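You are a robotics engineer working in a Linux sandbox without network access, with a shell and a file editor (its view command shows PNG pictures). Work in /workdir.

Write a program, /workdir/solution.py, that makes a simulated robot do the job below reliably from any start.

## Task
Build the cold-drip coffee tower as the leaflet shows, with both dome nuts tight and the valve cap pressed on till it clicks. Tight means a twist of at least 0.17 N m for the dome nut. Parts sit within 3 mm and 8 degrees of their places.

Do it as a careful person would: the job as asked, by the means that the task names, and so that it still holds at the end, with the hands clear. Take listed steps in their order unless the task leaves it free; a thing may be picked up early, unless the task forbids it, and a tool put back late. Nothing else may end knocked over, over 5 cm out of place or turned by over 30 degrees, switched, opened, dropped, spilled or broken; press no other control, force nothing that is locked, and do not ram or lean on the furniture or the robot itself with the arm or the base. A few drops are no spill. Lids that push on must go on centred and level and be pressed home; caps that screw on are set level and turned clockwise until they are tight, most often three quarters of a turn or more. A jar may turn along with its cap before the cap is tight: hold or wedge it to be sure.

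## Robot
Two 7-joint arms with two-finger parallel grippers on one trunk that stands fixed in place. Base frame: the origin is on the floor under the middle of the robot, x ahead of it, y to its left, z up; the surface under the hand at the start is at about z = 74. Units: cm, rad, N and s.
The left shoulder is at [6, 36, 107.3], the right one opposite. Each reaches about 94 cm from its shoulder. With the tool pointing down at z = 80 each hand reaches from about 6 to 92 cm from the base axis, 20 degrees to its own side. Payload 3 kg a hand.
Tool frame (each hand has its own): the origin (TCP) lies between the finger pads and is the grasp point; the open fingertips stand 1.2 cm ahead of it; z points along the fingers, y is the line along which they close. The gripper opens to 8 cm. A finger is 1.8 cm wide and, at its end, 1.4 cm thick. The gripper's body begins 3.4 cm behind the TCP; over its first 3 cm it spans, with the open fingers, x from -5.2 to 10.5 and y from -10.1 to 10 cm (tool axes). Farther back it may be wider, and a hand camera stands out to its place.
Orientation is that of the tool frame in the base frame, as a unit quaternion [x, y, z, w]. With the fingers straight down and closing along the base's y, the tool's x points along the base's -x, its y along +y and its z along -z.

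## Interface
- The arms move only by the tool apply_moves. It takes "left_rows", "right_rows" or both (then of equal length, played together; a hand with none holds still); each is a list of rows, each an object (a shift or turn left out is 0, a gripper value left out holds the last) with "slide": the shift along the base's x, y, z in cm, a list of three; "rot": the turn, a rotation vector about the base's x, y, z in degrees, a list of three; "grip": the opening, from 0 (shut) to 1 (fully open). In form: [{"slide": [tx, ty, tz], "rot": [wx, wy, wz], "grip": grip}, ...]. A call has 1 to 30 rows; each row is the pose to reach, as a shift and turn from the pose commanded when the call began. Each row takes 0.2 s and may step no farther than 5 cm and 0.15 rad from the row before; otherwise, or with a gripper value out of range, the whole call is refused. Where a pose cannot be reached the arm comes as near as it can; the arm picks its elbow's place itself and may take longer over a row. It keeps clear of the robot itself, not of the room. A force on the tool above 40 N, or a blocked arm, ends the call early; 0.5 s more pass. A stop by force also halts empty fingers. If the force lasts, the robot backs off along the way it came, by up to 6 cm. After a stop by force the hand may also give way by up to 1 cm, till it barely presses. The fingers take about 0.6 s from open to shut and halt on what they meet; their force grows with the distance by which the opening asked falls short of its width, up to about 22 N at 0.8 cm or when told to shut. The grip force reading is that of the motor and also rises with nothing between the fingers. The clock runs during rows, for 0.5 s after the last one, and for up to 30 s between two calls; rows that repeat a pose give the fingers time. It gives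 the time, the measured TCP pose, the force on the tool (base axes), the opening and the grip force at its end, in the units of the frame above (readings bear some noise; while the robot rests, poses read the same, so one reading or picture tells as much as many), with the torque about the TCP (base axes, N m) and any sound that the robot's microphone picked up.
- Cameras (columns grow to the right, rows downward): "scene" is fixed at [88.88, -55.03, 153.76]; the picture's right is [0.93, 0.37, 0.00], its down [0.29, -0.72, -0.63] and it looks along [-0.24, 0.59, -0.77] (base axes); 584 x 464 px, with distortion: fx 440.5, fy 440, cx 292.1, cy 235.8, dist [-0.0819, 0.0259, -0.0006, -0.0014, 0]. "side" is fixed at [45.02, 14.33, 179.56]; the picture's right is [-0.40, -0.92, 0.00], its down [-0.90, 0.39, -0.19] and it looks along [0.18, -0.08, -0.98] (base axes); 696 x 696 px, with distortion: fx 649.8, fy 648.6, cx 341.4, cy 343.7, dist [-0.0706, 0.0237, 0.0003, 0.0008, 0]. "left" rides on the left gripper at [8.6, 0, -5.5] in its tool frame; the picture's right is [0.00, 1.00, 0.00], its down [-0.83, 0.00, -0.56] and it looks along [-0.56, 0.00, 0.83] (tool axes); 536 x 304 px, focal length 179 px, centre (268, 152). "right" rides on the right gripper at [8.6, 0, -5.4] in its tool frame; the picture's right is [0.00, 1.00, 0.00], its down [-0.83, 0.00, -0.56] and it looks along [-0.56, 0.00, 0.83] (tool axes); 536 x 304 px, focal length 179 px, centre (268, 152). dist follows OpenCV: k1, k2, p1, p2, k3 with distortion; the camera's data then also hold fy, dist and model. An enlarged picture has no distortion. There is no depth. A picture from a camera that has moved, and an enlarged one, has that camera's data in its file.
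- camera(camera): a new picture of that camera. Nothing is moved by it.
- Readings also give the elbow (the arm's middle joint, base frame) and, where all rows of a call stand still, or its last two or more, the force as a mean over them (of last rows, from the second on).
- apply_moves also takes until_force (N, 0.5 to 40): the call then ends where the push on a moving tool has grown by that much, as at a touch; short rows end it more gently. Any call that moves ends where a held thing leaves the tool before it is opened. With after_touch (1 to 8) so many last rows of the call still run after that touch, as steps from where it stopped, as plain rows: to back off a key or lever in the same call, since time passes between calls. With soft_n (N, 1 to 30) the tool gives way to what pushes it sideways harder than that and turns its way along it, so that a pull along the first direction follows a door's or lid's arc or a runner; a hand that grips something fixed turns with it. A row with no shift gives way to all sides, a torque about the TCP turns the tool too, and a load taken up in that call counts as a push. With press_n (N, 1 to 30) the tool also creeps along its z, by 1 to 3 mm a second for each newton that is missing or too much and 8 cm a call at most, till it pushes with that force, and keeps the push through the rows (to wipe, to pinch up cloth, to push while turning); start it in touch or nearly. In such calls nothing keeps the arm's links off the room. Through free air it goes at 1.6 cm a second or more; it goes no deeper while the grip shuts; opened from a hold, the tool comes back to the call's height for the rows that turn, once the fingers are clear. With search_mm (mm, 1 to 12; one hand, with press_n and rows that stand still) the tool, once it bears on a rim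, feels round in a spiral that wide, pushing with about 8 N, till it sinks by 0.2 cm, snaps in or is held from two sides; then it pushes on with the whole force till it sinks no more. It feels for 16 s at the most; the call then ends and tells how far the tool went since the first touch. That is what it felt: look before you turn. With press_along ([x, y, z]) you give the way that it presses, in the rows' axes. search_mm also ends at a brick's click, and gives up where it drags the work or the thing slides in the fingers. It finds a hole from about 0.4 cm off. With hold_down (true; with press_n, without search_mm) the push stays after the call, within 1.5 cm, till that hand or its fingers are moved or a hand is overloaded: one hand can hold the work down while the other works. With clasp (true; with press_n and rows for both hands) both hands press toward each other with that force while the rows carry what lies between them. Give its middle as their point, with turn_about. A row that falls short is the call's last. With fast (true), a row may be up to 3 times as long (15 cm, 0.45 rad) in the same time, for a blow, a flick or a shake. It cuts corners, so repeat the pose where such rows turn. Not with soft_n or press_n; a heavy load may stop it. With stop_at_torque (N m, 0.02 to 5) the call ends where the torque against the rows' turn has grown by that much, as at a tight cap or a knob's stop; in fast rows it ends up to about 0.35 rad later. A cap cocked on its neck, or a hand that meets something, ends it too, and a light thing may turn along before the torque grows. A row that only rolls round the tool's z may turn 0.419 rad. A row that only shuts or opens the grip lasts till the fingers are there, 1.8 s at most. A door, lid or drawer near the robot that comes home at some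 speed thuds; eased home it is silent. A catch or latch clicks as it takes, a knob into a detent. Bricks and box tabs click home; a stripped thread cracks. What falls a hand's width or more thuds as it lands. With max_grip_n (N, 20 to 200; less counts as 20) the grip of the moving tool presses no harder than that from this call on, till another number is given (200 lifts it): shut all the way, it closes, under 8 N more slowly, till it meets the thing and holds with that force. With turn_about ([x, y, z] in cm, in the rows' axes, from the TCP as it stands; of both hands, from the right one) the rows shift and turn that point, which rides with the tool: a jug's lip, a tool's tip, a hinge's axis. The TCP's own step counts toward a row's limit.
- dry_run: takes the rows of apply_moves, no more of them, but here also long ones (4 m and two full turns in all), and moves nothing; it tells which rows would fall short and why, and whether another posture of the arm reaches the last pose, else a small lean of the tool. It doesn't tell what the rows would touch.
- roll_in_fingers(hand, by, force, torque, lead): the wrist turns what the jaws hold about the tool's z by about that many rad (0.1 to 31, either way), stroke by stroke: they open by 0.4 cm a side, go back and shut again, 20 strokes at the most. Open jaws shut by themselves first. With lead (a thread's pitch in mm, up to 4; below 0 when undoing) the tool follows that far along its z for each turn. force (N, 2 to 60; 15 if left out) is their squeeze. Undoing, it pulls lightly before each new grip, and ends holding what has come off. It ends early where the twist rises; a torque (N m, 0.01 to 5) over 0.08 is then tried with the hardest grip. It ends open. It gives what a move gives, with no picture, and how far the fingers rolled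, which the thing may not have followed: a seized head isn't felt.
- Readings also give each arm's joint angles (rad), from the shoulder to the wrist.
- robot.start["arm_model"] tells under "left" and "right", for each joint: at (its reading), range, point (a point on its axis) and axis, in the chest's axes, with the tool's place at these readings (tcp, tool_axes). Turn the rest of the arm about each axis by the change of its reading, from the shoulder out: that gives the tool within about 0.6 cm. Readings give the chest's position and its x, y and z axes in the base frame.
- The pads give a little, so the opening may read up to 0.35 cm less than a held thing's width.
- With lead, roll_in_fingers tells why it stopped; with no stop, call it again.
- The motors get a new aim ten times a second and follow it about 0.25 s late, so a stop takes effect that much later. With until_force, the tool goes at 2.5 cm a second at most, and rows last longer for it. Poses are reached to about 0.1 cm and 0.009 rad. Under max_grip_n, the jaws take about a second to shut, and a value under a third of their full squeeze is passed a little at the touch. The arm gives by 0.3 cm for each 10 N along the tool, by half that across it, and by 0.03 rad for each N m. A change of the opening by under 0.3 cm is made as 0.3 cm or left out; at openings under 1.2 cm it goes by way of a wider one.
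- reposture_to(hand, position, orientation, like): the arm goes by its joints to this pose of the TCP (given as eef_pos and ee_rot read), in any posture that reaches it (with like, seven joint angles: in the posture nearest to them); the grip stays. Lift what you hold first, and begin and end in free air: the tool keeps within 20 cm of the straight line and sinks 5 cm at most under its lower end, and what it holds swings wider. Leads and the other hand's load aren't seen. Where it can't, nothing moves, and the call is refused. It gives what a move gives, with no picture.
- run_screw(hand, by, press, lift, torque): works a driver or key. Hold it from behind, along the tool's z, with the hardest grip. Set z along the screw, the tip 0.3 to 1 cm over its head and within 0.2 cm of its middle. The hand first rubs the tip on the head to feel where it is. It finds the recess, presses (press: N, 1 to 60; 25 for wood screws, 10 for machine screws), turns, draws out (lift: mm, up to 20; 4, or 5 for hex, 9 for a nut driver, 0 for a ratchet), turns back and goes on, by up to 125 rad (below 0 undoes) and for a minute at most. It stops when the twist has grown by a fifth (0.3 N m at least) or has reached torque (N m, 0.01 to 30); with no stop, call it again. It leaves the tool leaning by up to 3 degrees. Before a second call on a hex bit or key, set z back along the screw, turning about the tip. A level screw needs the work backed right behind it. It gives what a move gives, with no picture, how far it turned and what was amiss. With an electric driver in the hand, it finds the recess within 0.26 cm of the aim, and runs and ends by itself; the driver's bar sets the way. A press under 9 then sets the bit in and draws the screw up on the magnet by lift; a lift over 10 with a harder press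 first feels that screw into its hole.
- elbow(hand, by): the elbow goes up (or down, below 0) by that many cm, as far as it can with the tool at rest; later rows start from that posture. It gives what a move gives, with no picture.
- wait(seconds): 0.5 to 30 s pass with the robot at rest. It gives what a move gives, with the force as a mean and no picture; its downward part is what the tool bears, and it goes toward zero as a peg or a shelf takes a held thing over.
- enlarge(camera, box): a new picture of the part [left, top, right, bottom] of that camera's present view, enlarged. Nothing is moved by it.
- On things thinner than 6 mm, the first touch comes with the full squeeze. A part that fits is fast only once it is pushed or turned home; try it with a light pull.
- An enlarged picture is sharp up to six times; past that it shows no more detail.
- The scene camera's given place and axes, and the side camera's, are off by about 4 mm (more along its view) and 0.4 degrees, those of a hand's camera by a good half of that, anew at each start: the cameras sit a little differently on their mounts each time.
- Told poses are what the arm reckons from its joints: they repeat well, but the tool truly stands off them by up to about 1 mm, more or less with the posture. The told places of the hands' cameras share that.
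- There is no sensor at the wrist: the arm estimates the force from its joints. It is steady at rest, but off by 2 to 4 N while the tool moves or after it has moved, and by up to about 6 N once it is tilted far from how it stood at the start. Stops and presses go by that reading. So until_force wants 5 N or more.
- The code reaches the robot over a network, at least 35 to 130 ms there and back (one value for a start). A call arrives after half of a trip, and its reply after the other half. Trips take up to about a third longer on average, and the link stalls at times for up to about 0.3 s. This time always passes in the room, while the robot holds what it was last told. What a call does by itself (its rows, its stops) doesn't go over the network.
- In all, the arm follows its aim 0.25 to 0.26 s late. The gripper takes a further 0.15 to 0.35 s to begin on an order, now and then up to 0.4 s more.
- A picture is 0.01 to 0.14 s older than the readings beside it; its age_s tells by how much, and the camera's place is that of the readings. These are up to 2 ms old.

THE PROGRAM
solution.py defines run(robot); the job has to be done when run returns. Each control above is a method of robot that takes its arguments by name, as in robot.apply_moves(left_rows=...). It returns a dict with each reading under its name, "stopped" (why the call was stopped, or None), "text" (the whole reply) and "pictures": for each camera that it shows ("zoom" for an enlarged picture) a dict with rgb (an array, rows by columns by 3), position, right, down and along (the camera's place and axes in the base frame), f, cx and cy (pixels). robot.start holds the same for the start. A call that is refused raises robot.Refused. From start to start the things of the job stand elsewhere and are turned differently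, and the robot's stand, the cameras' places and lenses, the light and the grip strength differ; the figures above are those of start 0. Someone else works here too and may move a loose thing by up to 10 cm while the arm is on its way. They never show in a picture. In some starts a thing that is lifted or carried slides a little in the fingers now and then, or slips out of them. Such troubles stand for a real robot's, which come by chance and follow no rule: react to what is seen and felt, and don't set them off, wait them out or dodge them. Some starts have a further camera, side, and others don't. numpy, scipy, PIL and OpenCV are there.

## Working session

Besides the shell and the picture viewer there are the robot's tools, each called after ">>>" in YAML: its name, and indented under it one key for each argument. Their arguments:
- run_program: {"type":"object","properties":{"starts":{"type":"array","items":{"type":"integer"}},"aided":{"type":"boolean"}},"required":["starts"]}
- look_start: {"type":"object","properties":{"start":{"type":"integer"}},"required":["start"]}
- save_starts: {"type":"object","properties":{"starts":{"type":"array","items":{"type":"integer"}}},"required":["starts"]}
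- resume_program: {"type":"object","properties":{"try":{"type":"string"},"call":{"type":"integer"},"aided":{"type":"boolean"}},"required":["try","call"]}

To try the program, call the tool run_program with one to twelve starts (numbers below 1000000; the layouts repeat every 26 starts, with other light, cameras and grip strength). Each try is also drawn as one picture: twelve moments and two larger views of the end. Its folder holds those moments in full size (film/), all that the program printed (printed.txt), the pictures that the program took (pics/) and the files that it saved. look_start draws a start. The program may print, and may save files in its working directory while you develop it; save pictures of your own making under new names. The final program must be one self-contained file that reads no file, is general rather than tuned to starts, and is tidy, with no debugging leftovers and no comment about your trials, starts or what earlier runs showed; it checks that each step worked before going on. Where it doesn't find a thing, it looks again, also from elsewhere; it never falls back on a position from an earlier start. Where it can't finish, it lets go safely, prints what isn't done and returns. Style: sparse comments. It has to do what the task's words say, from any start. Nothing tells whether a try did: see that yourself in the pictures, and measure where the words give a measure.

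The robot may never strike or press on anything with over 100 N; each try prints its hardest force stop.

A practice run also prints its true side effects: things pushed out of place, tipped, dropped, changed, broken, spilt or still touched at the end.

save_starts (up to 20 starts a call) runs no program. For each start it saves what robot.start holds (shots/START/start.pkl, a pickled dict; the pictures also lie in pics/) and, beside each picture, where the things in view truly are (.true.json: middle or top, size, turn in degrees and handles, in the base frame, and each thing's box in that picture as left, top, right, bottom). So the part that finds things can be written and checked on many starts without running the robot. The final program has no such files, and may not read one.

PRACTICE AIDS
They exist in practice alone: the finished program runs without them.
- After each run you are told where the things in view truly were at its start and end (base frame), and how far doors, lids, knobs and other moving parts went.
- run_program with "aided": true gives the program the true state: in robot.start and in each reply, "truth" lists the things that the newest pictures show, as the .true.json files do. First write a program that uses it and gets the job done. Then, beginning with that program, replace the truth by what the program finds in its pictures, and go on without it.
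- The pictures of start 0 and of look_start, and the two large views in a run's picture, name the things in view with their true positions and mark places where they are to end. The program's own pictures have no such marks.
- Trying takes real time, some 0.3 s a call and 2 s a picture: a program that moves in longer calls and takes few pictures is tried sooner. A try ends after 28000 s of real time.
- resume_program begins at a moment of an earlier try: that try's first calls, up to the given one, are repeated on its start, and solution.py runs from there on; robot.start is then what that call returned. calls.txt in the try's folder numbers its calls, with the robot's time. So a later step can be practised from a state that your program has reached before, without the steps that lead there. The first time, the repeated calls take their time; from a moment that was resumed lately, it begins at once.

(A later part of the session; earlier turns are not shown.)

```bash
cd /workdir; cat dev/p4_find.py
```

```text
# ---------------------------------------------------------------- finding things

CELL = 0.4
WORKTOP = (34, 106, -56, 58)
# The ways in which things are first looked for: roll, pitch and height over the table.
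UPRIGHT = ((0, 0, 0),)
VESSEL_RESTS = ((0, 0, 0.4), (0, 55, 0), (0, 90, 0))
POST_RESTS = ((0, 0, 0), (0, 0, 1.0), (0, 0, 2.8))
USUAL_RESTS = {'glass': VESSEL_RESTS, 'tank': VESSEL_RESTS, 'lower post': POST_RESTS, 'upper post': POST_RESTS,
               'leaflet': ((0, -60, 0),), 'shelf': ((0, 0, 0), (0, 0, 1.4), (0, 8, 0), (20, 0, 0))}
# The pitches at which round and long parts can lie on the bare table.
LYING = {'glass': (55, 90), 'tank': (55, 90), 'needle': (88,), 'filter': (0, 112), 'lower post': (0, 90), 'upper post': (0, 90)}
# The least merit with which a thing counts as found, where that is not the usual.
FAIR_MERIT = {'shelf': 0.5, 'rest': 0.5, 'holder': 0.5, 'glass': 0.55, 'nut': 0.8, 'cap': 0.8}


class Stack:
    """What several views show on level planes over a part of the table: materials and edges,
    less those that were there from the start."""
    MARGIN = 80

    def __init__(self, survey, box):
        self.views, self.covers, self.cache = survey.views, [view.cover(survey.known) for view in survey.views], {}
        self.corner = np.array([box[0], box[2]], float)
        self.shape = int((box[1] - box[0]) / CELL), int((box[3] - box[2]) / CELL)
        self.before = survey.before and Stack(Survey(survey.before.views, survey.before.known + survey.known), box)

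    def level(self, view, image, z, outside=0):
        plane = view.T[:3, :3].T @ np.array([CELL * Y, CELL * X, np.r_[self.corner, z] - view.eye]).T
        to_pixels = np.vstack([view.f * plane[:2] + np.outer(view.centre, plane[2]), plane[2]])
        return cv2.warpPerspective(image, to_pixels, self.shape[::-1], borderValue=outside,
                                   flags=cv2.WARP_INVERSE_MAP | cv2.INTER_LINEAR)

    def layer(self, tone, z):
        if (tone, z) not in self.cache:
            total, count = 0, np.zeros(self.shape, np.float32)
            for view, cover in zip(self.views, self.covers):
                seen = cv2.erode(np.uint8(self.level(view, cover, z, 999) < z - 0.1), None)
                if tone == 'edge':
                    down, across = np.gradient(self.level(view, view.smooth(2.0), z) / LEVELS, axis=(0, 1))
                    value = np.sum(np.square(down + 1j * across), 2)
                    value /= np.abs(value) + 0.07 ** 2
                else:
                    value = self.level(view, view.tone(tone), z) / np.float32(255)
                total, count = total + value * seen, count + seen
            self.cache[tone, z] = np.pad(total / np.maximum(count, 1.2), self.MARGIN)
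            if self.before:
                self.cache[tone, z] -= self.before.layer(tone, z)
                self.before.cache.clear()
        return self.cache[tone, z]

    def match(self, T, marks):
        """For every shift over the table, how well all that marks a thing shows."""
        total = 0
        for tone, share, points, weights in marks:
            if tone == 'edge':
                weights = np.square(weights @ T[:2, :3].T @ (1, -1j)) / len(weights)
            score = 0
            for (x, y, z), weight in zip(carry(T, points).tolist(), weights.tolist()):
                i, j = self.MARGIN + round(x / CELL), self.MARGIN + round(y / CELL)
                score += weight * self.layer(tone, round(2 * z) / 2)[i:i + self.shape[0], j:j + self.shape[1]]
            total += share * np.sqrt(np.maximum(score.real, 0))
        return np.square(total / sum(mark[1] for mark in marks))


def marks_of(kind):
    """A thing's upper edges, and points just inside and outside it that should and should not have its colour."""
    marks = []
    for s in SHAPES[kind]:
        if s.tone and s.edges:
            share = np.sqrt((s.a + s.b) * max(s.z1 - s.z0, 2.0)).item()
            xy, normal = (part[::2 if s.r == s.a else 1] for part in s.rim(2.0))
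            zs = np.arange(s.z1 - min(0.25, (s.z1 - s.z0) / 2), s.z0, -2.5)
            inset = 0.05 if s.tone in RINGS else min(0.45, 0.6 * s.a)
            points = np.array([[*p, z] for offset in (-inset, 0.8) for p in xy + offset * normal for z in zs])
            marks.append((s.tone, share, points, np.repeat([2, -2], len(points) // 2) / len(points)))
            if s.a > 2 and not s.clear:
                xy, normal = np.hstack([rim.rim(2.0) for rim in (s,) + s.holes])
                marks.append(('edge', 2 * share, np.insert(xy, 2, s.z1, 1), np.insert(normal, 2, 0, 1)))
    total = sum(share for _, share, _, _ in marks)
    return [(tone, share / total, points, weights) for tone, share, points, weights in marks]


def marks_from_above(body):
    """The same for a thing in any pose, from the edges that it shows from above."""
    points, out, tones, outline = body.edges(body.centre + 99 * Z, 0.8)
    points, out, stride = carry(inverse(body.T), points), unit(out * (1, 1, 0)) @ body.T[:3, :3], len(points) // 40 + 1
    marks = [('edge', 1.0, points[::stride], out[::stride])]
    for tone in sorted(set(tones[outline]) - {''}):
        k = np.flatnonzero(outline & (tones == tone))[::stride]
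        marks.append((tone, len(k) * stride / outline.sum(), np.vstack([points[k] + way * out[k] for way in (-0.4, 0.6)]),
                      np.repeat([1, -1], len(k)) / len(k)))
    return marks


def resting(kind, rest, yaw):
    """The thing at rest on the table, with its middle over the origin."""
    roll, pitch, lift = rest
    body = Body(kind, pose(R=spin(Z, yaw) @ spin(Y, pitch) @ spin(X, roll)))
    lowest = min(body.hull(s)[:, 2].min() for s in body.solids if s.tone)
    return body.at(shifted(body.T, np.r_[-body.centre[:2], TABLE + lift - lowest]))


def fallen_rests(kind):
    """The ways in which a thing may lie after a fall: on the table, on other things or against them."""
    if kind == 'shelf':
        return list(product((0, 12, 25, 50, 90), (0, 8, -8, 17, -17), (0, 1.4, 2.8)))
    pitches = np.linspace(1, 179, 19 if Body(kind).height > 10 else 9)
    return list(product((0,), pitches, (0, 1.0, 2.0, 3.2)))


def candidates(kind, stack, fallen):
    found, long = [], Body(kind).height > 10
    for rest in fallen_rests(kind) if fallen else USUAL_RESTS.get(kind, UPRIGHT):
        if kind == 'leaflet':
            yaws = np.arange(-24, 25, 3)
        elif kind in ROUND:
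            yaws = np.arange(0, 360, 8 if long else 15) if 5 < rest[1] < 175 else [0]
        else:
            yaws = np.arange(0, 360 if any(rest[:2]) or 'rack' in kind else 180, 6)
        level = resting(kind, rest, 0)
        poses, marks = pose(R=spin(Z, yaws)) @ level.T, marks_of(kind)
        if fallen and not level.solids[-1].clear:
            marks = marks_from_above(level) + (marks if long and rest[1] < 45 else [])
        scores = np.array([stack.match(T, marks) for T in poses])
        best = scores.max(0)
        for i, j in np.argwhere((best == cv2.dilate(best, np.ones((9, 9)))) & (best > 0.06)):
            found.append((best[i, j], shifted(poses[scores[:, i, j].argmax()], [*stack.corner + CELL * np.array([i, j]), 0])))
    found.sort(key=lambda pair: -pair[0])
    chosen = []
    for score, T in found[:400]:
        near = [body for body in chosen if np.linalg.norm((body.centre - Body(kind, T).centre)[:2]) < 2.5]
        if score > 0.4 * found[0][0] and len(near) < 8 and len(chosen) < (40 if fallen else 7):
            chosen.append(Body(kind, T))
    return chosen


def freedom(body, rough=1.0):
    """The motions that a thing on the table may need, to come from a guess to its true pose."""
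    along, square = body.T[:3, 2], body.kind not in ROUND
    tilt, level = angle(along, Z), unit(np.cross(along, Z) + 1e-6 * X)
    if body.kind == 'shelf':
        turns, rise = [5 * Z, 6 * body.T[:3, 0], 3 * body.T[:3, 1]], 0.6
    elif tilt < 0.01 or body.kind == 'leaflet':
        turns, rise = [(1.5 if 'post' in body.kind else 4) * Z] * square, 0.4 * (body.kind in VESSELS)
    else:
        turns, rise = [4 * level, 8 * Z if 20 < tilt < 160 else 4 * np.cross(level, along)] + [8 * along] * square, 0.3
    return motions_at(body.centre, rough * np.array(turns), rough * np.array([0.5 * X, 0.5 * Y, rise * Z]))


def merit(body, views, others):
    """How well the pictures bear the body out, by its edges and its colours: about 1 where it truly is."""
    edges, colours, ring = [], [], [0.0]
    for view in views:
        scale = view.scale(body.centre)
        points, uv, normal, tones, outline = view.edges(body, others, 0.3)
        slopes = view.slopes(uv, normal, 8, 1.4 if scale > 25 else 0.9)
        edges += list(nearest_edges(slopes, np.zeros(len(uv)), np.full(len(uv), max(0.07 * scale, 1.0)))[1])
        for tone in set(tones) - {''}:
            if tone in RINGS:
                ring.append(np.mean(sample(view.tone(tone), (uv - 0.2 * scale * normal)[tones == tone])) / 255)
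            else:
                inside, outside = (sample(view.tone(tone), uv + way * scale * normal) / 255 for way in (-0.3, 0.3))
                colours += list((inside - outside)[outline & (tones == tone)])
    if not colours:
        return 0.0
    seen = min(1.0, len(edges) / len(body.edges(views[0].eye, 0.3)[0]))
    ringed = min(1.0, 0.3 + 3 * max(ring)) if body.ringed else 1.0
    return seen * ringed * (np.mean(edges) + 0.7 * np.mean(colours))


def grounded(body, others):
    """The pose of a tilted part, laid on the table where it nearly lies so and touches nothing else."""
    T, tilt = body.T, angle(body.T[:3, 2], Z)
    if body.kind == 'shelf':
        T = turned(T, spin(T[:3, 0], 180 * (tilt > 90)), body.centre)
    elif tilt > 0.01 and body.kind in GRIPS:
        pitch = min(LYING.get(body.kind, (0, 90, 180)), key=lambda pitch: abs(pitch - tilt))
        points = body.skin()
        if abs(pitch - tilt) < (14 if body.radius > 2 else 35) and points[:, 2].min() < TABLE + 0.7 and all(
                other.distance(points).min() > 0.3 for other in others):
            T = turned(T, spin(unit(np.cross(Z, T[:3, 2])), pitch - tilt), body.centre)
            roll = np.degrees(np.arctan2(T[2, 1], T[2, 0])) * (pitch == 90 and body.kind not in ROUND)
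            T = shifted(T @ pose(R=spin(Z, (roll + 45) % 90 - 45)), -Z)
    return shifted(T, max(TABLE - body.at(T).skin()[:, 2].min(), 0) * Z * (body.kind in GRIPS))


def nearest_views(body, views):
    return sorted((view for view in views if view.shows(view.project(body.centre), -20 * body.radius)),
                  key=lambda view: np.linalg.norm(view.eye - body.centre))[:4]


def refit(body, views, others, rough=1.0):
    """Fits a thing on the table to the nearest views that show it, and gives its merit."""
    near = nearest_views(body, views)
    for reach in (0.5, 0.3):
        fit(body, near, others, freedom(body, rough), reach)
    worth = merit(body, [view for view in near if not view.slack.any()], others)
    body.T = grounded(body, others)
    return worth


def turned_over(body):
    return turned(body.T, spin(body.T[:3, 0], 180), body.centre)


def is_mistaken(body, view, others):
    """Whether a close view shows a flat part to lie the other way up than thought: its outline hardly tells."""
    facing, (radius, depth) = angle(body.T[:3, 2], view.eye - body.centre), UNDERSIDES[body.kind]
    below = body.at(body.T if facing > 90 else turned_over(body))
    for reach in (0.5, 0.2):
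        fit(below, [view], others, motions_at(body.centre, shifts=[0.35 * X, 0.35 * Y]), reach)
    circle = Body('circle', below.T, (disc(radius, depth, depth + 0.01, '', 'b'),))
    share = fit(circle, [view], others, motions_at(body.centre, shifts=0.07 * np.eye(3)), 0.12)
    in_sight = abs(facing - 90) > 20 and len(view.edges(circle, others, 0.2)[0]) > 8
    return in_sight and (share < 0.45 if facing > 90 else share > 0.55)


def is_borne(body, others):
    """Whether the table and the other things could keep the body as it lies."""
    points = body.skin()
    gaps = np.min([points[:, 2] - TABLE] + [0.7 * other.distance(points) for other in others], 0)
    feet = np.float32(points[gaps < 0.35, :2])
    return len(feet) > 0 and gaps.min() > -0.4 and cv2.pointPolygonTest(cv2.convexHull(feet), body.centre[:2], True) > -1.2


def variants(body):
    """Poses that look much like this one."""
    along, level = body.T[:3, 2], unit(np.cross(body.T[:3, 2], Z) + 1e-6 * X)
    if body.kind == 'shelf':
        return [shifted(turned(body.T, spin(body.T[:3, 0], roll), body.centre), rise * Z)
                for roll in (0, 15, -15, 40, -40, 70, -70) for rise in (0, 1.2, -1.2)]
    if body.radius < 2:
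        return [shifted(resting(body.kind, (0, pitch, 0), yaw).T, body.centre * (1, 1, 0) + lift * Z)
                for lift in (0, max(body.centre[2] - TABLE - 1.1, 0)) for pitch, yaw in product((90,), range(0, 360, 30))]
    slides = (0, 0.1, -0.1, 0.2, -0.2) + (0.5, -0.5) * (body.kind == 'needle')
    return [shifted(turned(body.T, spin(level, flip) @ spin(along, roll), body.centre), slide * body.height * along)
            for flip, slide, roll in product((0, 180) if along[2] < 0.7 else (0,), slides,
                                             (0,) if body.kind in ROUND else (0, 30, -30))]


def tipped(T, leans):
    """An upright part's pose, and the same tipped to all sides by these angles, each with the number of sides."""
    return [turned(T, spin(spin(Z, way) @ X, lean), carry(T, 1.5 * Z))
            for lean, ways in ((0, 1),) + leans for way in np.arange(ways) * 360 / ways]


@dataclass
class Survey:
    """Views of the whole table with the things that are known in them, and the same from the start."""
    views: list
    known: list
    before: 'Survey' = None

    def shows(self, body):
        return merit(body, nearest_views(body, self.views), self.known)

    def judge(self, body):
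        """Fits a guess and gives its merit, less where it is unlikely to lie so or is mimicked by the background."""
        worth = refit(body, self.views, self.known)
        if any(other.distance(body.centre) < min(0.3, body.width - 0.9) for other in self.known):
            return 0.0
        if body.kind not in GRIPS or worth < 0.4:
            return worth
        on_rest = body.kind == 'shelf' and body.T[2, 2] > 0.9 and body.centre[2] < TABLE + 2.6
        worth -= 0.2 * (not on_rest and not is_borne(body, self.known)) + 0.12 * (body.T[2, 2] < -0.7)
        lengthwise = 2 * body.radius * body.T[:3, 0 if body.kind == 'shelf' else 2]
        if body.radius > 5 and abs(lengthwise[2]) < 5:
            worth -= max(0.3, *(self.shows(body.at(shifted(body.T, way * lengthwise))) for way in (1, -1))) - 0.3
        if self.before and not any(old.kind == body.kind and together(old, body, 2.0) for old in self.before.known):
            worth -= 1.5 * max(self.before.shows(body) - 0.25, 0)
        return worth

    def ranked(self, bodies, found=()):
        for body in bodies:
            body.worth = self.judge(body)
        return sorted([*found, *bodies], key=lambda body: -body.worth)

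    def search(self, kind, box=WORKTOP, fallen=False):
        """Poses of a thing that is none of the known ones, the likeliest first, each with its merit as its worth."""
        found = self.ranked(candidates(kind, Stack(self, box), fallen))
        for count in (3, 1) if fallen else (1,) * (kind in VESSELS):
            found = self.ranked([body.at(T) for body in found[:count] for T in variants(body)], found)
        return found

    def locate(self, lost):
        """Looks for a thing as things usually lie, where it was last, fallen near there, and fallen anywhere."""
        fair, boxes = FAIR_MERIT.get(lost.kind, 0.62), [(WORKTOP, 0.15)]
        found = [(body.worth, body) for body in replace(self, before=None).search(lost.kind)[:1]]
        if lost.T is not None:
            poses = [lost.T] + tipped(lost.origin, ((7, 6), (15, 12), (24, 18)) * (lost.height > 10))
            found += [(body.worth, body) for body in self.ranked([lost.at(T) for T in poses])]
            x, y = lost.centre[:2]
            boxes.insert(0, ((x - 18, x + 18, y - 18, y + 18), 0.45))
        for box, enough in boxes if lost.kind in GRIPS else ():
            if all(body.worth < fair + enough for _, body in found):
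                found += [(body.worth - 0.1, body) for body in self.search(lost.kind, box, True)[:1]]
        return max((pair for pair in found if pair[1].worth > fair), key=lambda pair: pair[0], default=(0, None))[1]


def clutter_map(views, known):
    """For each cell of the table, the distance to the nearest thing on it that is not known."""
    stack, inner = Stack(Survey(views, []), WORKTOP), slice(Stack.MARGIN, -Stack.MARGIN)
    cells = np.insert(stack.corner + CELL * np.moveaxis(np.indices(stack.shape), 0, -1), 2, TABLE + 0.5, -1)
    marked = (stack.layer('table', TABLE + 0.5) < 0.15) | (np.abs(stack.layer('edge', TABLE + 1.5)) > 0.55)
    marked = marked[inner, inner].copy()
    for body in known:
        if body.kind != 'shelf':
            marked &= body.distance(cells) > 1.5 + 0.25 * body.height
    marked = cv2.morphologyEx(np.uint8(marked), cv2.MORPH_OPEN, np.ones((2, 2)))
    return CELL * cv2.distanceTransform(1 - marked, cv2.DIST_L2, 3)
```

```bash
cd /workdir; cat dev/p2_parts.py dev/p3_view.py
```

```text
# ---------------------------------------------------------------- the kit

POST_X = 6.8
NOZZLE = (disc(0.35, 0, 0.8, 'brass', 'o'), disc(1.35, 1.15, 2.6, 'brass', 'bs'))
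SHAPES = {
    'base': (block(9.5, 5, 0.08, 2.8, 'white', holes=(disc(3.05, 2.3, 2.8, '', 't'),)),
             block(0.5, 0.5, 2.8, 4.2, 'brass', x=POST_X), block(0.5, 0.5, 2.8, 4.2, 'brass', x=-POST_X)),
    'flask': (disc(2.9, 0.1, 5.6, 'glass', 'bs'), disc(2.92, 4.4, 4.9, 'green', 'tb'),
              disc(2.35, 5.6, 7.8, 'glass', 't')),
    'funnel': (disc(1.95, 0, 0.2, 'white', '', holes=(disc(0.45, 0, 0.2, '', 't'),)),
               disc(2.6, 0.85, 1.62, 'white', 'o', holes=(disc(2.3, 0.85, 1.62, '', ''),))),
    'lower post': (block(1, 1, 0.08, 11.0, 'dark'), block(0.5, 0.5, 11.0, 13.7, 'dark', 'ts')),
    'shelf': (block(8.5, 2.8, 0, 1.2, 'dark', r=0.9, holes=(
        disc(1.46, 0, 1.2, ''), block(0.62, 0.62, 0, 1.2, '', x=POST_X), block(0.62, 0.62, 0, 1.2, '', x=-POST_X))),),
    'glass': NOZZLE + (disc(2.6, 2.6, 8.4, 'glass'), disc(2.62, 6.95, 7.4, 'red', 'tb')),
    'filter': (disc(2.2, 0, 0.6, 'grain', 'o'), disc(0.3, 0.6, 3.1, 'white', ''), disc(0.68, 3.1, 4.42, 'black', 'o')),
    'sieve': (disc(2.2, 0, 0.6, 'white', ''), disc(2.75, 0.6, 1.46, 'white', holes=(disc(2.45, 0.8, 1.46, '', 't'),))),
    'upper post': (block(1, 1, 0.08, 10.0, 'dark'), block(0.5, 0.5, 10.0, 11.0, 'dark', 'ts'),
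                   disc(0.25, 11.0, 12.2, 'brass', 'ts')),
    'nut': (disc(1.22, 0.04, 1.33, 'brass', 'o'), disc(0.9, 1.33, 1.55, 'brass', 'o'), disc(0.4, 1.55, 1.8, 'brass', '')),
    'tank': NOZZLE + (disc(2.9, 2.6, 9.6, 'glass'), disc(2.92, 8.0, 8.5, 'blue', 'tb')),
    'needle': (disc(0.36, 0.6, 5.8, 'brass', 's'), disc(0.57, 5.9, 10.5, 'brass', 'o'),
               disc(0.45, 10.5, 10.8, 'brass', 't'), disc(0.15, 0, 0.6, 'brass', 'b')),
    'lid': (disc(2.52, 0, 0.7, 'dark', 'o', holes=(disc(0.68, 0, 0.7, '', ''),)),
            disc(2.9, 0.7, 1.6, 'dark', holes=(disc(0.68, 0.7, 1.6, '', 't'),))),
    'cap': (disc(1.2, 0, 1.8, 'black'),),
    'holder': (block(8.5, 3.5, 0, 3.5, 'oak', holes=(disc(1.45, 0, 3.5, '', 't', x=4.6),
                                                     disc(1.45, 0, 3.5, '', 't', x=-4.6))),),
    'rest': (block(0.5, 7.85, 0, 1.4, 'oak', x=4.1), block(0.5, 7.85, 0, 1.4, 'oak', x=-4.1),
             block(3.6, 0.8, 0, 0.6, 'oak')),
    'rack': (block(11.3, 3.2, 0, 1.0, 'oak'), block(2.1, 3.2, 1.0, 3.5, 'oak', x=9.2),
             *(block(0.5, 0.5, 1.0, 2.4, '', '', x=x) for x in (-9.2, -4.6, 0.0, 4.6))),
    'leaflet': (block(14.85, 21, 0, 0.1, 'white', 't'), block(9, 19, -12, -0.2, '', '')),
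}
RACKED = (('lower post', -9.2, 1.0), ('lower post', -4.6, 1.0), ('upper post', 0.0, 1.0),
          ('upper post', 4.6, 1.0), ('needle', 9.3, 0.4))
SHAPES['full rack'] = SHAPES['rack'][:2] + tuple(replace(s, x=x, z0=max(s.z0 + z, 1.0), z1=s.z1 + z + 0.1)
                                                 for kind, x, z in RACKED for s in SHAPES[kind])
ROUND = ('flask', 'funnel', 'glass', 'filter', 'sieve', 'nut', 'tank', 'needle', 'lid', 'cap')
VESSELS = ('glass', 'tank')
RINGS = ('green', 'blue', 'red')
# The flat parts, each with a circle that shows on its underside only: its radius and its depth.
UNDERSIDES = {'nut': (0.44, 0), 'cap': (0.6, 0.1), 'lid': (2.34, 0), 'funnel': (0.45, 0), 'sieve': (2.18, 0)}


@dataclass(frozen=True)
class Grip:
    """How a part is held, how far it goes into its seat, and how far above that it is let go."""
    width: float
    heights: tuple
    depth: float
    gap: float = 1.6
    offsets: tuple = (0,)
    drop: float = 0.0
    stand: float = 0.0


GRIPS = {
    'flask': Grip(5.8, (5.0, 5.6, 3.5), 1.2), 'funnel': Grip(5.2, (1.6, 1.9), 0.8),
    'lower post': Grip(2.0, (10.6, 8.0), 1.5, 1.0), 'shelf': Grip(5.6, (1.45, 1.7, 2.0), 2.7, 0.9, (0, 3, -3, 6, -6)),
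    'glass': Grip(5.2, (6.8, 7.6, 3.8), 2.6), 'filter': Grip(1.36, (4.7, 5.0), 3.4, 0.9, drop=2.1),
    'sieve': Grip(5.5, (1.55, 1.85), 0.6), 'upper post': Grip(2.0, (9.5, 7.0), 1.5, 1.0),
    'nut': Grip(2.5, (1.62, 1.78), 1.0, 1.2, stand=0.65), 'tank': Grip(5.8, (8.0, 8.8, 3.8), 2.6),
    'needle': Grip(1.2, (10.2, 8.5), 8.4, 1.2), 'lid': Grip(5.8, (1.95, 2.15), 3.1),
    'cap': Grip(2.4, (1.45, 1.75), 1.0, stand=0.6),
}
# The leaflet's steps: each part with its place over the base, along it and above the table.
STEPS = (('flask', 0, 2.3), ('funnel', 0, 9.3), ('lower post', 1, 2.8), ('lower post', -1, 2.8),
         ('shelf', 0, 13.8), ('glass', 0, 12.4), ('filter', 0, 15.45), ('sieve', 0, 20.2),
         ('upper post', 1, 15.0), ('upper post', -1, 15.0), ('shelf', 0, 25.0), ('nut', 1, 26.2),
         ('nut', -1, 26.2), ('tank', 0, 23.6), ('needle', 0, 24.8), ('lid', 0, 32.5), ('cap', 0, 34.6))
# What each step's part is set on, counted from the base as 0.
PARENTS = ((0,), (1,), (0,), (0,), (3, 4), (5,), (6,), (6,), (5,), (5,), (9, 10), (9,), (10,), (11,), (14,),
           (15, 14), (15,))


def together(one, another, within=1.5):
    return np.linalg.norm(one.centre - another.centre) < within


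class Body:
    """A thing with its pose, and the pose from which it was last picked up. Its worth is the merit
    that it had when it was found: 0 where it is known by touch, and infinite where it is in doubt."""

    def __init__(self, kind, T=None, solids=None):
        self.kind, self.T, self.origin, self.worth = kind, T, T, 0.95
        self.solids = solids or SHAPES[kind]
        self.height = max(s.z1 for s in self.solids)
        self.width = max(np.hypot(abs(s.x) + s.a - s.r, abs(s.y) + s.b - s.r) + s.r for s in self.solids)
        self.radius = np.hypot(self.width, self.height / 2)
        self.ringed = any(s.tone in RINGS for s in self.solids)

    def at(self, T):
        return Body(self.kind, T, self.solids)

    @property
    def centre(self):
        return self.T[:3, 3] + self.T[:3, 2] * self.height / 2

    @property
    def fair_share(self):
        """The least share of its edges that pictures bear out where the body truly is."""
        return 0.3 if any(s.tone in ('glass', 'grain') for s in self.solids) else 0.42

    def distance(self, points):
        local = (points - self.T[:3, 3]) @ self.T[:3, :3]
        return np.min([solid.distance(local) for solid in self.solids], 0)

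    def skin(self):
        return np.vstack([carry(self.T, np.insert(s.rim(1.5)[0][::2 if s.r == s.a else 1], 2, z, 1))
                          for s in self.solids for z in np.linspace(s.z0, s.z1, 2 + int((s.z1 - s.z0) / 2.5))])

    def hull(self, solid, step=2.0, grow=0.0):
        xy, normal = solid.rim(step)
        if not solid.r:
            xy, normal = np.array(list(product((1, -1), (1, -1)))), 0
            xy = xy * (solid.a + grow, solid.b + grow) + (solid.x, solid.y)
        return carry(self.T, [[*p, z] for p in xy + grow * normal for z in (solid.z0, solid.z1)])

    def hides(self, eye, points, grow=-0.04, end=1.0, glass=False):
        hit, middle = np.zeros(len(points), bool), self.centre - eye
        near = np.square(unit(points - eye) @ middle) > middle @ middle - (self.radius + 0.5) ** 2
        if near.any():
            back = inverse(self.T)
            for solid in self.solids:
                if glass or not solid.clear:
                    hit[near] |= solid.blocks(carry(back, eye), (points[near] - eye) @ self.T[:3, :3], grow, end)
        return hit

    def edges(self, eye, step):
        """The edges seen from the eye: points, outward directions, tones, and which lie on the outline."""
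        local, found = carry(inverse(self.T), eye), []

        def add(s, points, along, middle):
            out = unit(np.cross(along, points - local))
            out *= np.sign(np.sum(out * (points - middle), 1, keepdims=True) + 1e-9)
            found.append((points, out, np.full(len(points), s.tone, 'U5'), np.full(len(points), s.edges == 'o')))

        for s in self.solids + tuple(hole for s in self.solids for hole in s.holes):
            middle, (xy, normal) = np.array([s.x, s.y, (s.z0 + s.z1) / 2]), s.rim(step)
            for letter, z in (('t', s.z1), ('b', s.z0)):
                if letter in s.edges or s.edges == 'o':
                    add(s, np.c_[xy, np.full(len(xy), z)], np.c_[-normal[:, 1], normal[:, 0], 0 * xy[:, 0]], middle)
            if ('s' in s.edges or s.edges == 'o') and s.r in (0, s.a):
                feet = np.array(list(product((s.a, -s.a), (s.b, -s.b))))
                if s.r:
                    to = local[:2] - middle[:2]
                    phi = np.arctan2(to[1], to[0]) + np.array([1, -1]) * np.arccos(s.r / max(s.r, np.hypot(*to)))
                    feet = s.r * np.c_[np.cos(phi), np.sin(phi)]
                seen = (s.z1 - s.z0) * max(np.sin(np.radians(angle(local - middle, Z))), 0.2)
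                zs = np.linspace(s.z0, s.z1, 2 * int(np.ceil(seen / step)) + 1)[1::2]
                add(s, np.array([[x + s.x, y + s.y, z] for x, y in feet for z in zs]), Z, middle)
        points, out, tone, smooth = (np.concatenate(part) for part in zip(*found))
        points, out = carry(self.T, points), out @ self.T[:3, :3].T
        outline = ~self.hides(eye, points + 0.05 * out, 0, np.inf, glass=True)
        keep = (outline | ~smooth) & ~self.hides(eye, points)
        return points[keep], out[keep], tone[keep], outline[keep]


# ---------------------------------------------------------------- pictures

def sample(image, uv):
    flat = np.ascontiguousarray(uv, np.float32).reshape(-1, 2)
    rows = np.vstack([flat, np.zeros((1024 - len(flat) % 1024, 2), np.float32)]).reshape(-1, 1024, 2)
    values = cv2.remap(image, rows, None, cv2.INTER_LINEAR)
    return values.reshape((-1,) + image.shape[2:])[:len(flat)].reshape(uv.shape[:-1] + image.shape[2:])


def blur(image, sigma):
    return cv2.GaussianBlur(image, (0, 0), sigma)


def mosaic(wide, tiles):
    """Joins enlarged pictures, each brought to the exposure of the wide one."""
    (h, w), k = tiles[0]['rgb'].shape[:2], wide['f'] / tiles[0]['f']
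    cx, cy = (max(tile[c] for tile in tiles) for c in ('cx', 'cy'))
    corners = [(round(cx - tile['cx']), round(cy - tile['cy'])) for tile in tiles]
    rgb = np.zeros((max(v for _, v in corners) + h, max(u for u, _ in corners) + w, 3), np.float32)
    for tile, (u, v) in zip(tiles, corners):
        to_wide = np.array([[k, 0, wide['cx'] - k * tile['cx']], [0, k, wide['cy'] - k * tile['cy']]])
        same = cv2.warpAffine(wide['rgb'], to_wide, (w, h), flags=cv2.WARP_INVERSE_MAP | cv2.INTER_LINEAR)
        rgb[v:v + h, u:u + w] = tile['rgb'] * np.median((same + 1.0) / (tile['rgb'] + 1.0), (0, 1))
    return dict(tiles[0], rgb=rgb, cx=cx, cy=cy)


# Mean and spread of each material's colour, against that of the wooden table.
TONES = {
    'table': ((-0.08, 0.01, 0.0), (0.22, 0.07, 0.09)),
    'white': ((0.1, -0.3, 0.55), (0.45, 0.15, 0.18)),
    'grain': ((-0.15, -0.19, 0.38), (0.25, 0.09, 0.12)),
    'glass': ((-0.22, -0.2, 0.38), (0.2, 0.12, 0.2)),
    'black': ((-0.9, -0.28, 0.58), (0.35, 0.15, 0.25)),
    'dark': ((-0.95, 0.2, 0.15), (0.4, 0.18, 0.3)),
    'oak': ((-0.45, 0.2, 0.0), (0.3, 0.1, 0.13)),
    'brass': ((-0.4, 0.26, -0.85), (0.4, 0.2, 0.35)),
    'green': ((-0.65, -0.42, 0.2), (0.3, 0.14, 0.17)),
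    'blue': ((-0.6, -0.62, 1.1), (0.3, 0.22, 0.3)),
    'red': ((-0.75, 0.45, 0.1), (0.35, 0.25, 0.35)),
}
WOOD = np.array([0.56, -0.83], np.float32)
LEVELS = np.float32(4096)


def likeness(image, mean, spread):
    return np.exp(np.square(image - np.float32(mean)) @ (-0.5 / np.square(np.float32(spread))))


class View:
    """A picture as log brightness and two log colour ratios, with its camera."""

    def __init__(self, picture, mount=np.eye(4), screens=()):
        red, green, blue = np.moveaxis(np.log(picture['rgb'].astype(np.float32) + 16), 2, 0)
        self.image = np.int16(LEVELS * np.dstack([green, 2 * (red - green), 2 * (blue - green)]))
        self.told = pose(picture['position'], np.array([picture[k] for k in ('right', 'down', 'along')]).T)
        self.T = self.told @ mount
        self.f, self.centre = picture['f'], np.array([picture['cx'], picture['cy']]) - 0.5
        self.size = np.array(self.image.shape[1::-1])
        self.screens, self.slack, self.cache = screens, np.zeros((0, 6)), {}

    @property
    def eye(self):
        return self.T[:3, 3]

    def project(self, points):
        local = (points - self.eye) @ self.T[:3, :3]
        return self.centre + self.f * local[..., :2] / np.maximum(local[..., 2:], 1e-3)

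    def shows(self, uv, margin=3):
        return np.all((uv > margin) & (uv < self.size - 1 - margin), -1)

    def scale(self, point):
        return self.f / max((point - self.eye) @ self.T[:3, 2], 1e-3)

    def on_plane(self, uv, z):
        rays = np.insert((uv - self.centre) / self.f, 2, 1, -1) @ self.T[:3, :3].T
        return self.eye + rays * (z - self.eye[2]) / np.minimum(rays[..., 2:], -1e-3)

    def smooth(self, sigma):
        if sigma not in self.cache:
            self.cache[sigma] = blur(self.image, sigma)
        return self.cache[sigma]

    def tone(self, name):
        """How much each pixel looks like that material rather than like the table, from 0 to 255."""
        if name not in self.cache:
            small = cv2.resize(self.image, None, fx=1 / 8, fy=1 / 8, interpolation=cv2.INTER_AREA) / LEVELS
            weight = likeness(small[..., 1:], WOOD, (0.12, 0.12))[..., None] + 1e-6
            table = overall = np.sum(small * weight, (0, 1)) / weight.sum()
            for _ in range(4):
                weight = likeness(small - table, (0.1, 0, 0), (0.3, 0.09, 0.12))[..., None]
                table = (blur(small * weight, self.f / 70) + 0.03 * overall) / (
                    blur(weight, self.f / 70)[..., None] + 0.03)
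            even = blur(self.image, 1.4) / LEVELS - cv2.resize(table, tuple(self.size))
            rival = likeness(even, *TONES['table']) + 0.06
            for tone, colour in TONES.items():
                like = likeness(even, *colour)
                self.cache[tone] = np.uint8(255 * like / (like + rival))
        return self.cache[name]

    def cover(self, bodies):
        """For each pixel, the height of the topmost of these bodies there."""
        heights = np.zeros(self.size[::-1], np.float32)
        hulls = [(body.hull(replace(s, z0=z, z1=min(z + 3.5, s.z1)), grow=0.1), body)
                 for body in [*bodies, *self.screens] for s in body.solids for z in np.arange(s.z0, s.z1, 3.5)]
        for points, body in sorted(hulls, key=lambda pair: pair[0][:, 2].max()):
            if ((points - self.eye) @ self.T[:3, 2]).min() > 1:
                outline = cv2.convexHull(np.round(self.project(points)).astype(np.int32))
                cv2.fillConvexPoly(heights, outline, 0.0 if body.kind == 'leaflet' else points[:, 2].max())
        return heights

    def edges(self, body, others, step):
        """The body's edges that this picture shows, with their pixels and normals in the picture."""
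        points, out, tone, outline = body.edges(self.eye, step)
        uv = self.project(points)
        keep = self.shows(uv)
        for other, grow in [(o, -0.04) for o in others] + [(o, 0.15) for o in self.screens]:
            keep &= ~other.hides(self.eye, points, grow)
        along = np.cross(out, unit(points - self.eye))
        tangent = unit(self.project(points + 0.01 * along) - uv)
        normal = tangent[:, ::-1] * (1, -1)
        normal *= np.sign(np.sum(normal * (self.project(points + 0.01 * out) - uv), 1, keepdims=True))
        return points[keep], uv[keep], normal[keep], tone[keep], outline[keep]

    def slopes(self, uv, normal, reach, sigma):
        """Strength of the colour change along each normal, pixel by pixel."""
        steps = np.arange(-reach - 1, reach + 2)
        line = uv[:, None] + steps[:, None] * normal[:, None]
        side = 1.5 * normal[:, None, ::-1] * (1, -1)
        values = sum(sample(self.smooth(sigma), np.clip(line + k * side, 0, self.size - 1)) / (3 * LEVELS)
                     for k in (-1, 0, 1))
        return np.linalg.norm(values[:, 2:] - values[:, :-2], axis=2) * sigma


def nearest_edges(slopes, guess, width):
    """Per line: where the most telling edge near the guess lies, and how far to trust it."""
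    reach = slopes.shape[1] // 2
    steps = np.arange(1 - reach, reach)
    left, middle, right = slopes[:, :-2], slopes[:, 1:-1], slopes[:, 2:]
    strength = middle ** 2 / (middle ** 2 + 0.09 ** 2) * ((middle >= left) & (middle > right))
    where = steps + 0.5 * (left - right) / np.minimum(left - 2 * middle + right, -1e-6)
    trust = strength * np.exp(-0.5 * ((where - guess[:, None]) / width[:, None]) ** 2)
    best = np.arange(len(slopes)), np.argmax(trust * (1 + middle), 1)
    return where[best], trust[best]


def pixel_rates(view, points, normal, motions):
    """How far edge points move along their normals for each motion (turn, shift about the origin)."""
    moved = points[None] + 1e-3 * (np.cross(motions[:, None, :3], points[None]) + motions[:, None, 3:])
    return 1e3 * np.sum((view.project(moved) - view.project(points)) * normal, 2).T


def motions_at(point, turns=(), shifts=()):
    """Small motions, each one standard deviation long: turns in degrees about the point, and shifts."""
    return np.array([np.r_[np.radians(w), np.cross(point, np.radians(w))] for w in turns]
                    + [np.r_[0, 0, 0, d] for d in shifts])


def moved_by(T, motion):
    steps = 8
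    step = pose(motion[3:] / steps + np.cross(motion[:3], motion[3:]) / (2 * steps ** 2),
                Rotation.from_rotvec(motion[:3] / steps).as_matrix())
    return np.linalg.matrix_power(step, steps) @ T


def solve_edges(rates, slopes, scale, start, reach):
    """Robust fit of the motions to the edges; the motions count in standard deviations."""
    step = np.zeros(rates.shape[1])
    for width in np.geomspace(reach, 0.035, 7):
        width = np.maximum(width * scale, 0.8)
        where, trust = nearest_edges(slopes, rates @ step, width)
        weight = trust / np.maximum(0.12 * scale, 1.5 * width) ** 2
        normal = rates.T @ (rates * weight[:, None]) + np.eye(len(step))
        step = np.linalg.solve(normal, rates.T @ (weight * where) - start)
    return step, trust


def fit(body, views, others, motions, reach=0.25):
    """Moves the body till its edges lie on those in the pictures. Gives the share of them that does."""
    views = [copy(view) for view in views]
    slack = np.vstack([np.zeros((0, 6))] + [view.slack for view in views])
    total, share = np.zeros(len(motions) + len(slack)), 0.0
    for reach in (reach, min(reach, 0.12)):
        rows = []
        for view in views:
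            scale = view.scale(body.centre)
            points, uv, normal, _, _ = view.edges(body, others, 0.2)
            if len(points):
                rates = pixel_rates(view, points, normal, np.vstack([motions, slack * view.slack.any()]))
                rows.append((rates, view.slopes(uv, normal, 30, 1.4 if scale > 25 else 0.9), np.full(len(uv), scale)))
        if not rows:
            return 0.0
        step, trust = solve_edges(*(np.concatenate(part) for part in zip(*rows)), total, reach)
        total, share = total + step, trust.mean()
        body.T = moved_by(body.T, step[:len(motions)] @ motions)
        for view in views:
            view.T = moved_by(view.T, -step[len(motions):] @ slack * view.slack.any())
    return share


def best_fit(body, guesses, views, others, motions, reach, handicaps=0.06):
    """Fits the body from where it is thought to be and from other poses, which have to do better."""
    tries = [body.at(T) for T in [body.T] + guesses]
    shares = np.array([fit(seen, views, others, motions, reach) for seen in tries])
    best = np.argmax(shares - np.r_[0, np.broadcast_to(handicaps, len(guesses))])
    body.T = tries[best].T
    return shares[best]


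def calibrate(base, views, others):
    """Finds how a camera sits on its mount from views of the base."""
    mount, total = np.eye(4), np.zeros(9)
    own = motions_at(np.zeros(3), 0.1 * np.eye(3), 0.08 * np.eye(3))
    motions = motions_at(base.centre, [Z], [0.6 * X, 0.6 * Y])
    for reach in (0.5, 0.25, 0.1):
        rows = []
        for view in views:
            view.T, scale = view.told @ mount, view.scale(base.centre)
            points, uv, normal, _, _ = view.edges(base, others, 0.3)
            turns, shifts = own[:, :3] @ view.T[:3, :3].T, own[:, 3:] @ view.T[:3, :3].T
            both = np.vstack([motions, -np.c_[turns, shifts + np.cross(view.eye, turns)]])
            rows.append((pixel_rates(view, points, normal, both), view.slopes(uv, normal, 30, 0.9),
                         np.full(len(points), scale)))
        step, trust = solve_edges(*(np.concatenate(part) for part in zip(*rows)), total, reach)
        total += step
        base.T, mount = moved_by(base.T, step[:3] @ motions), mount @ moved_by(np.eye(4), step[3:] @ own)
    return mount, trust.mean()
```

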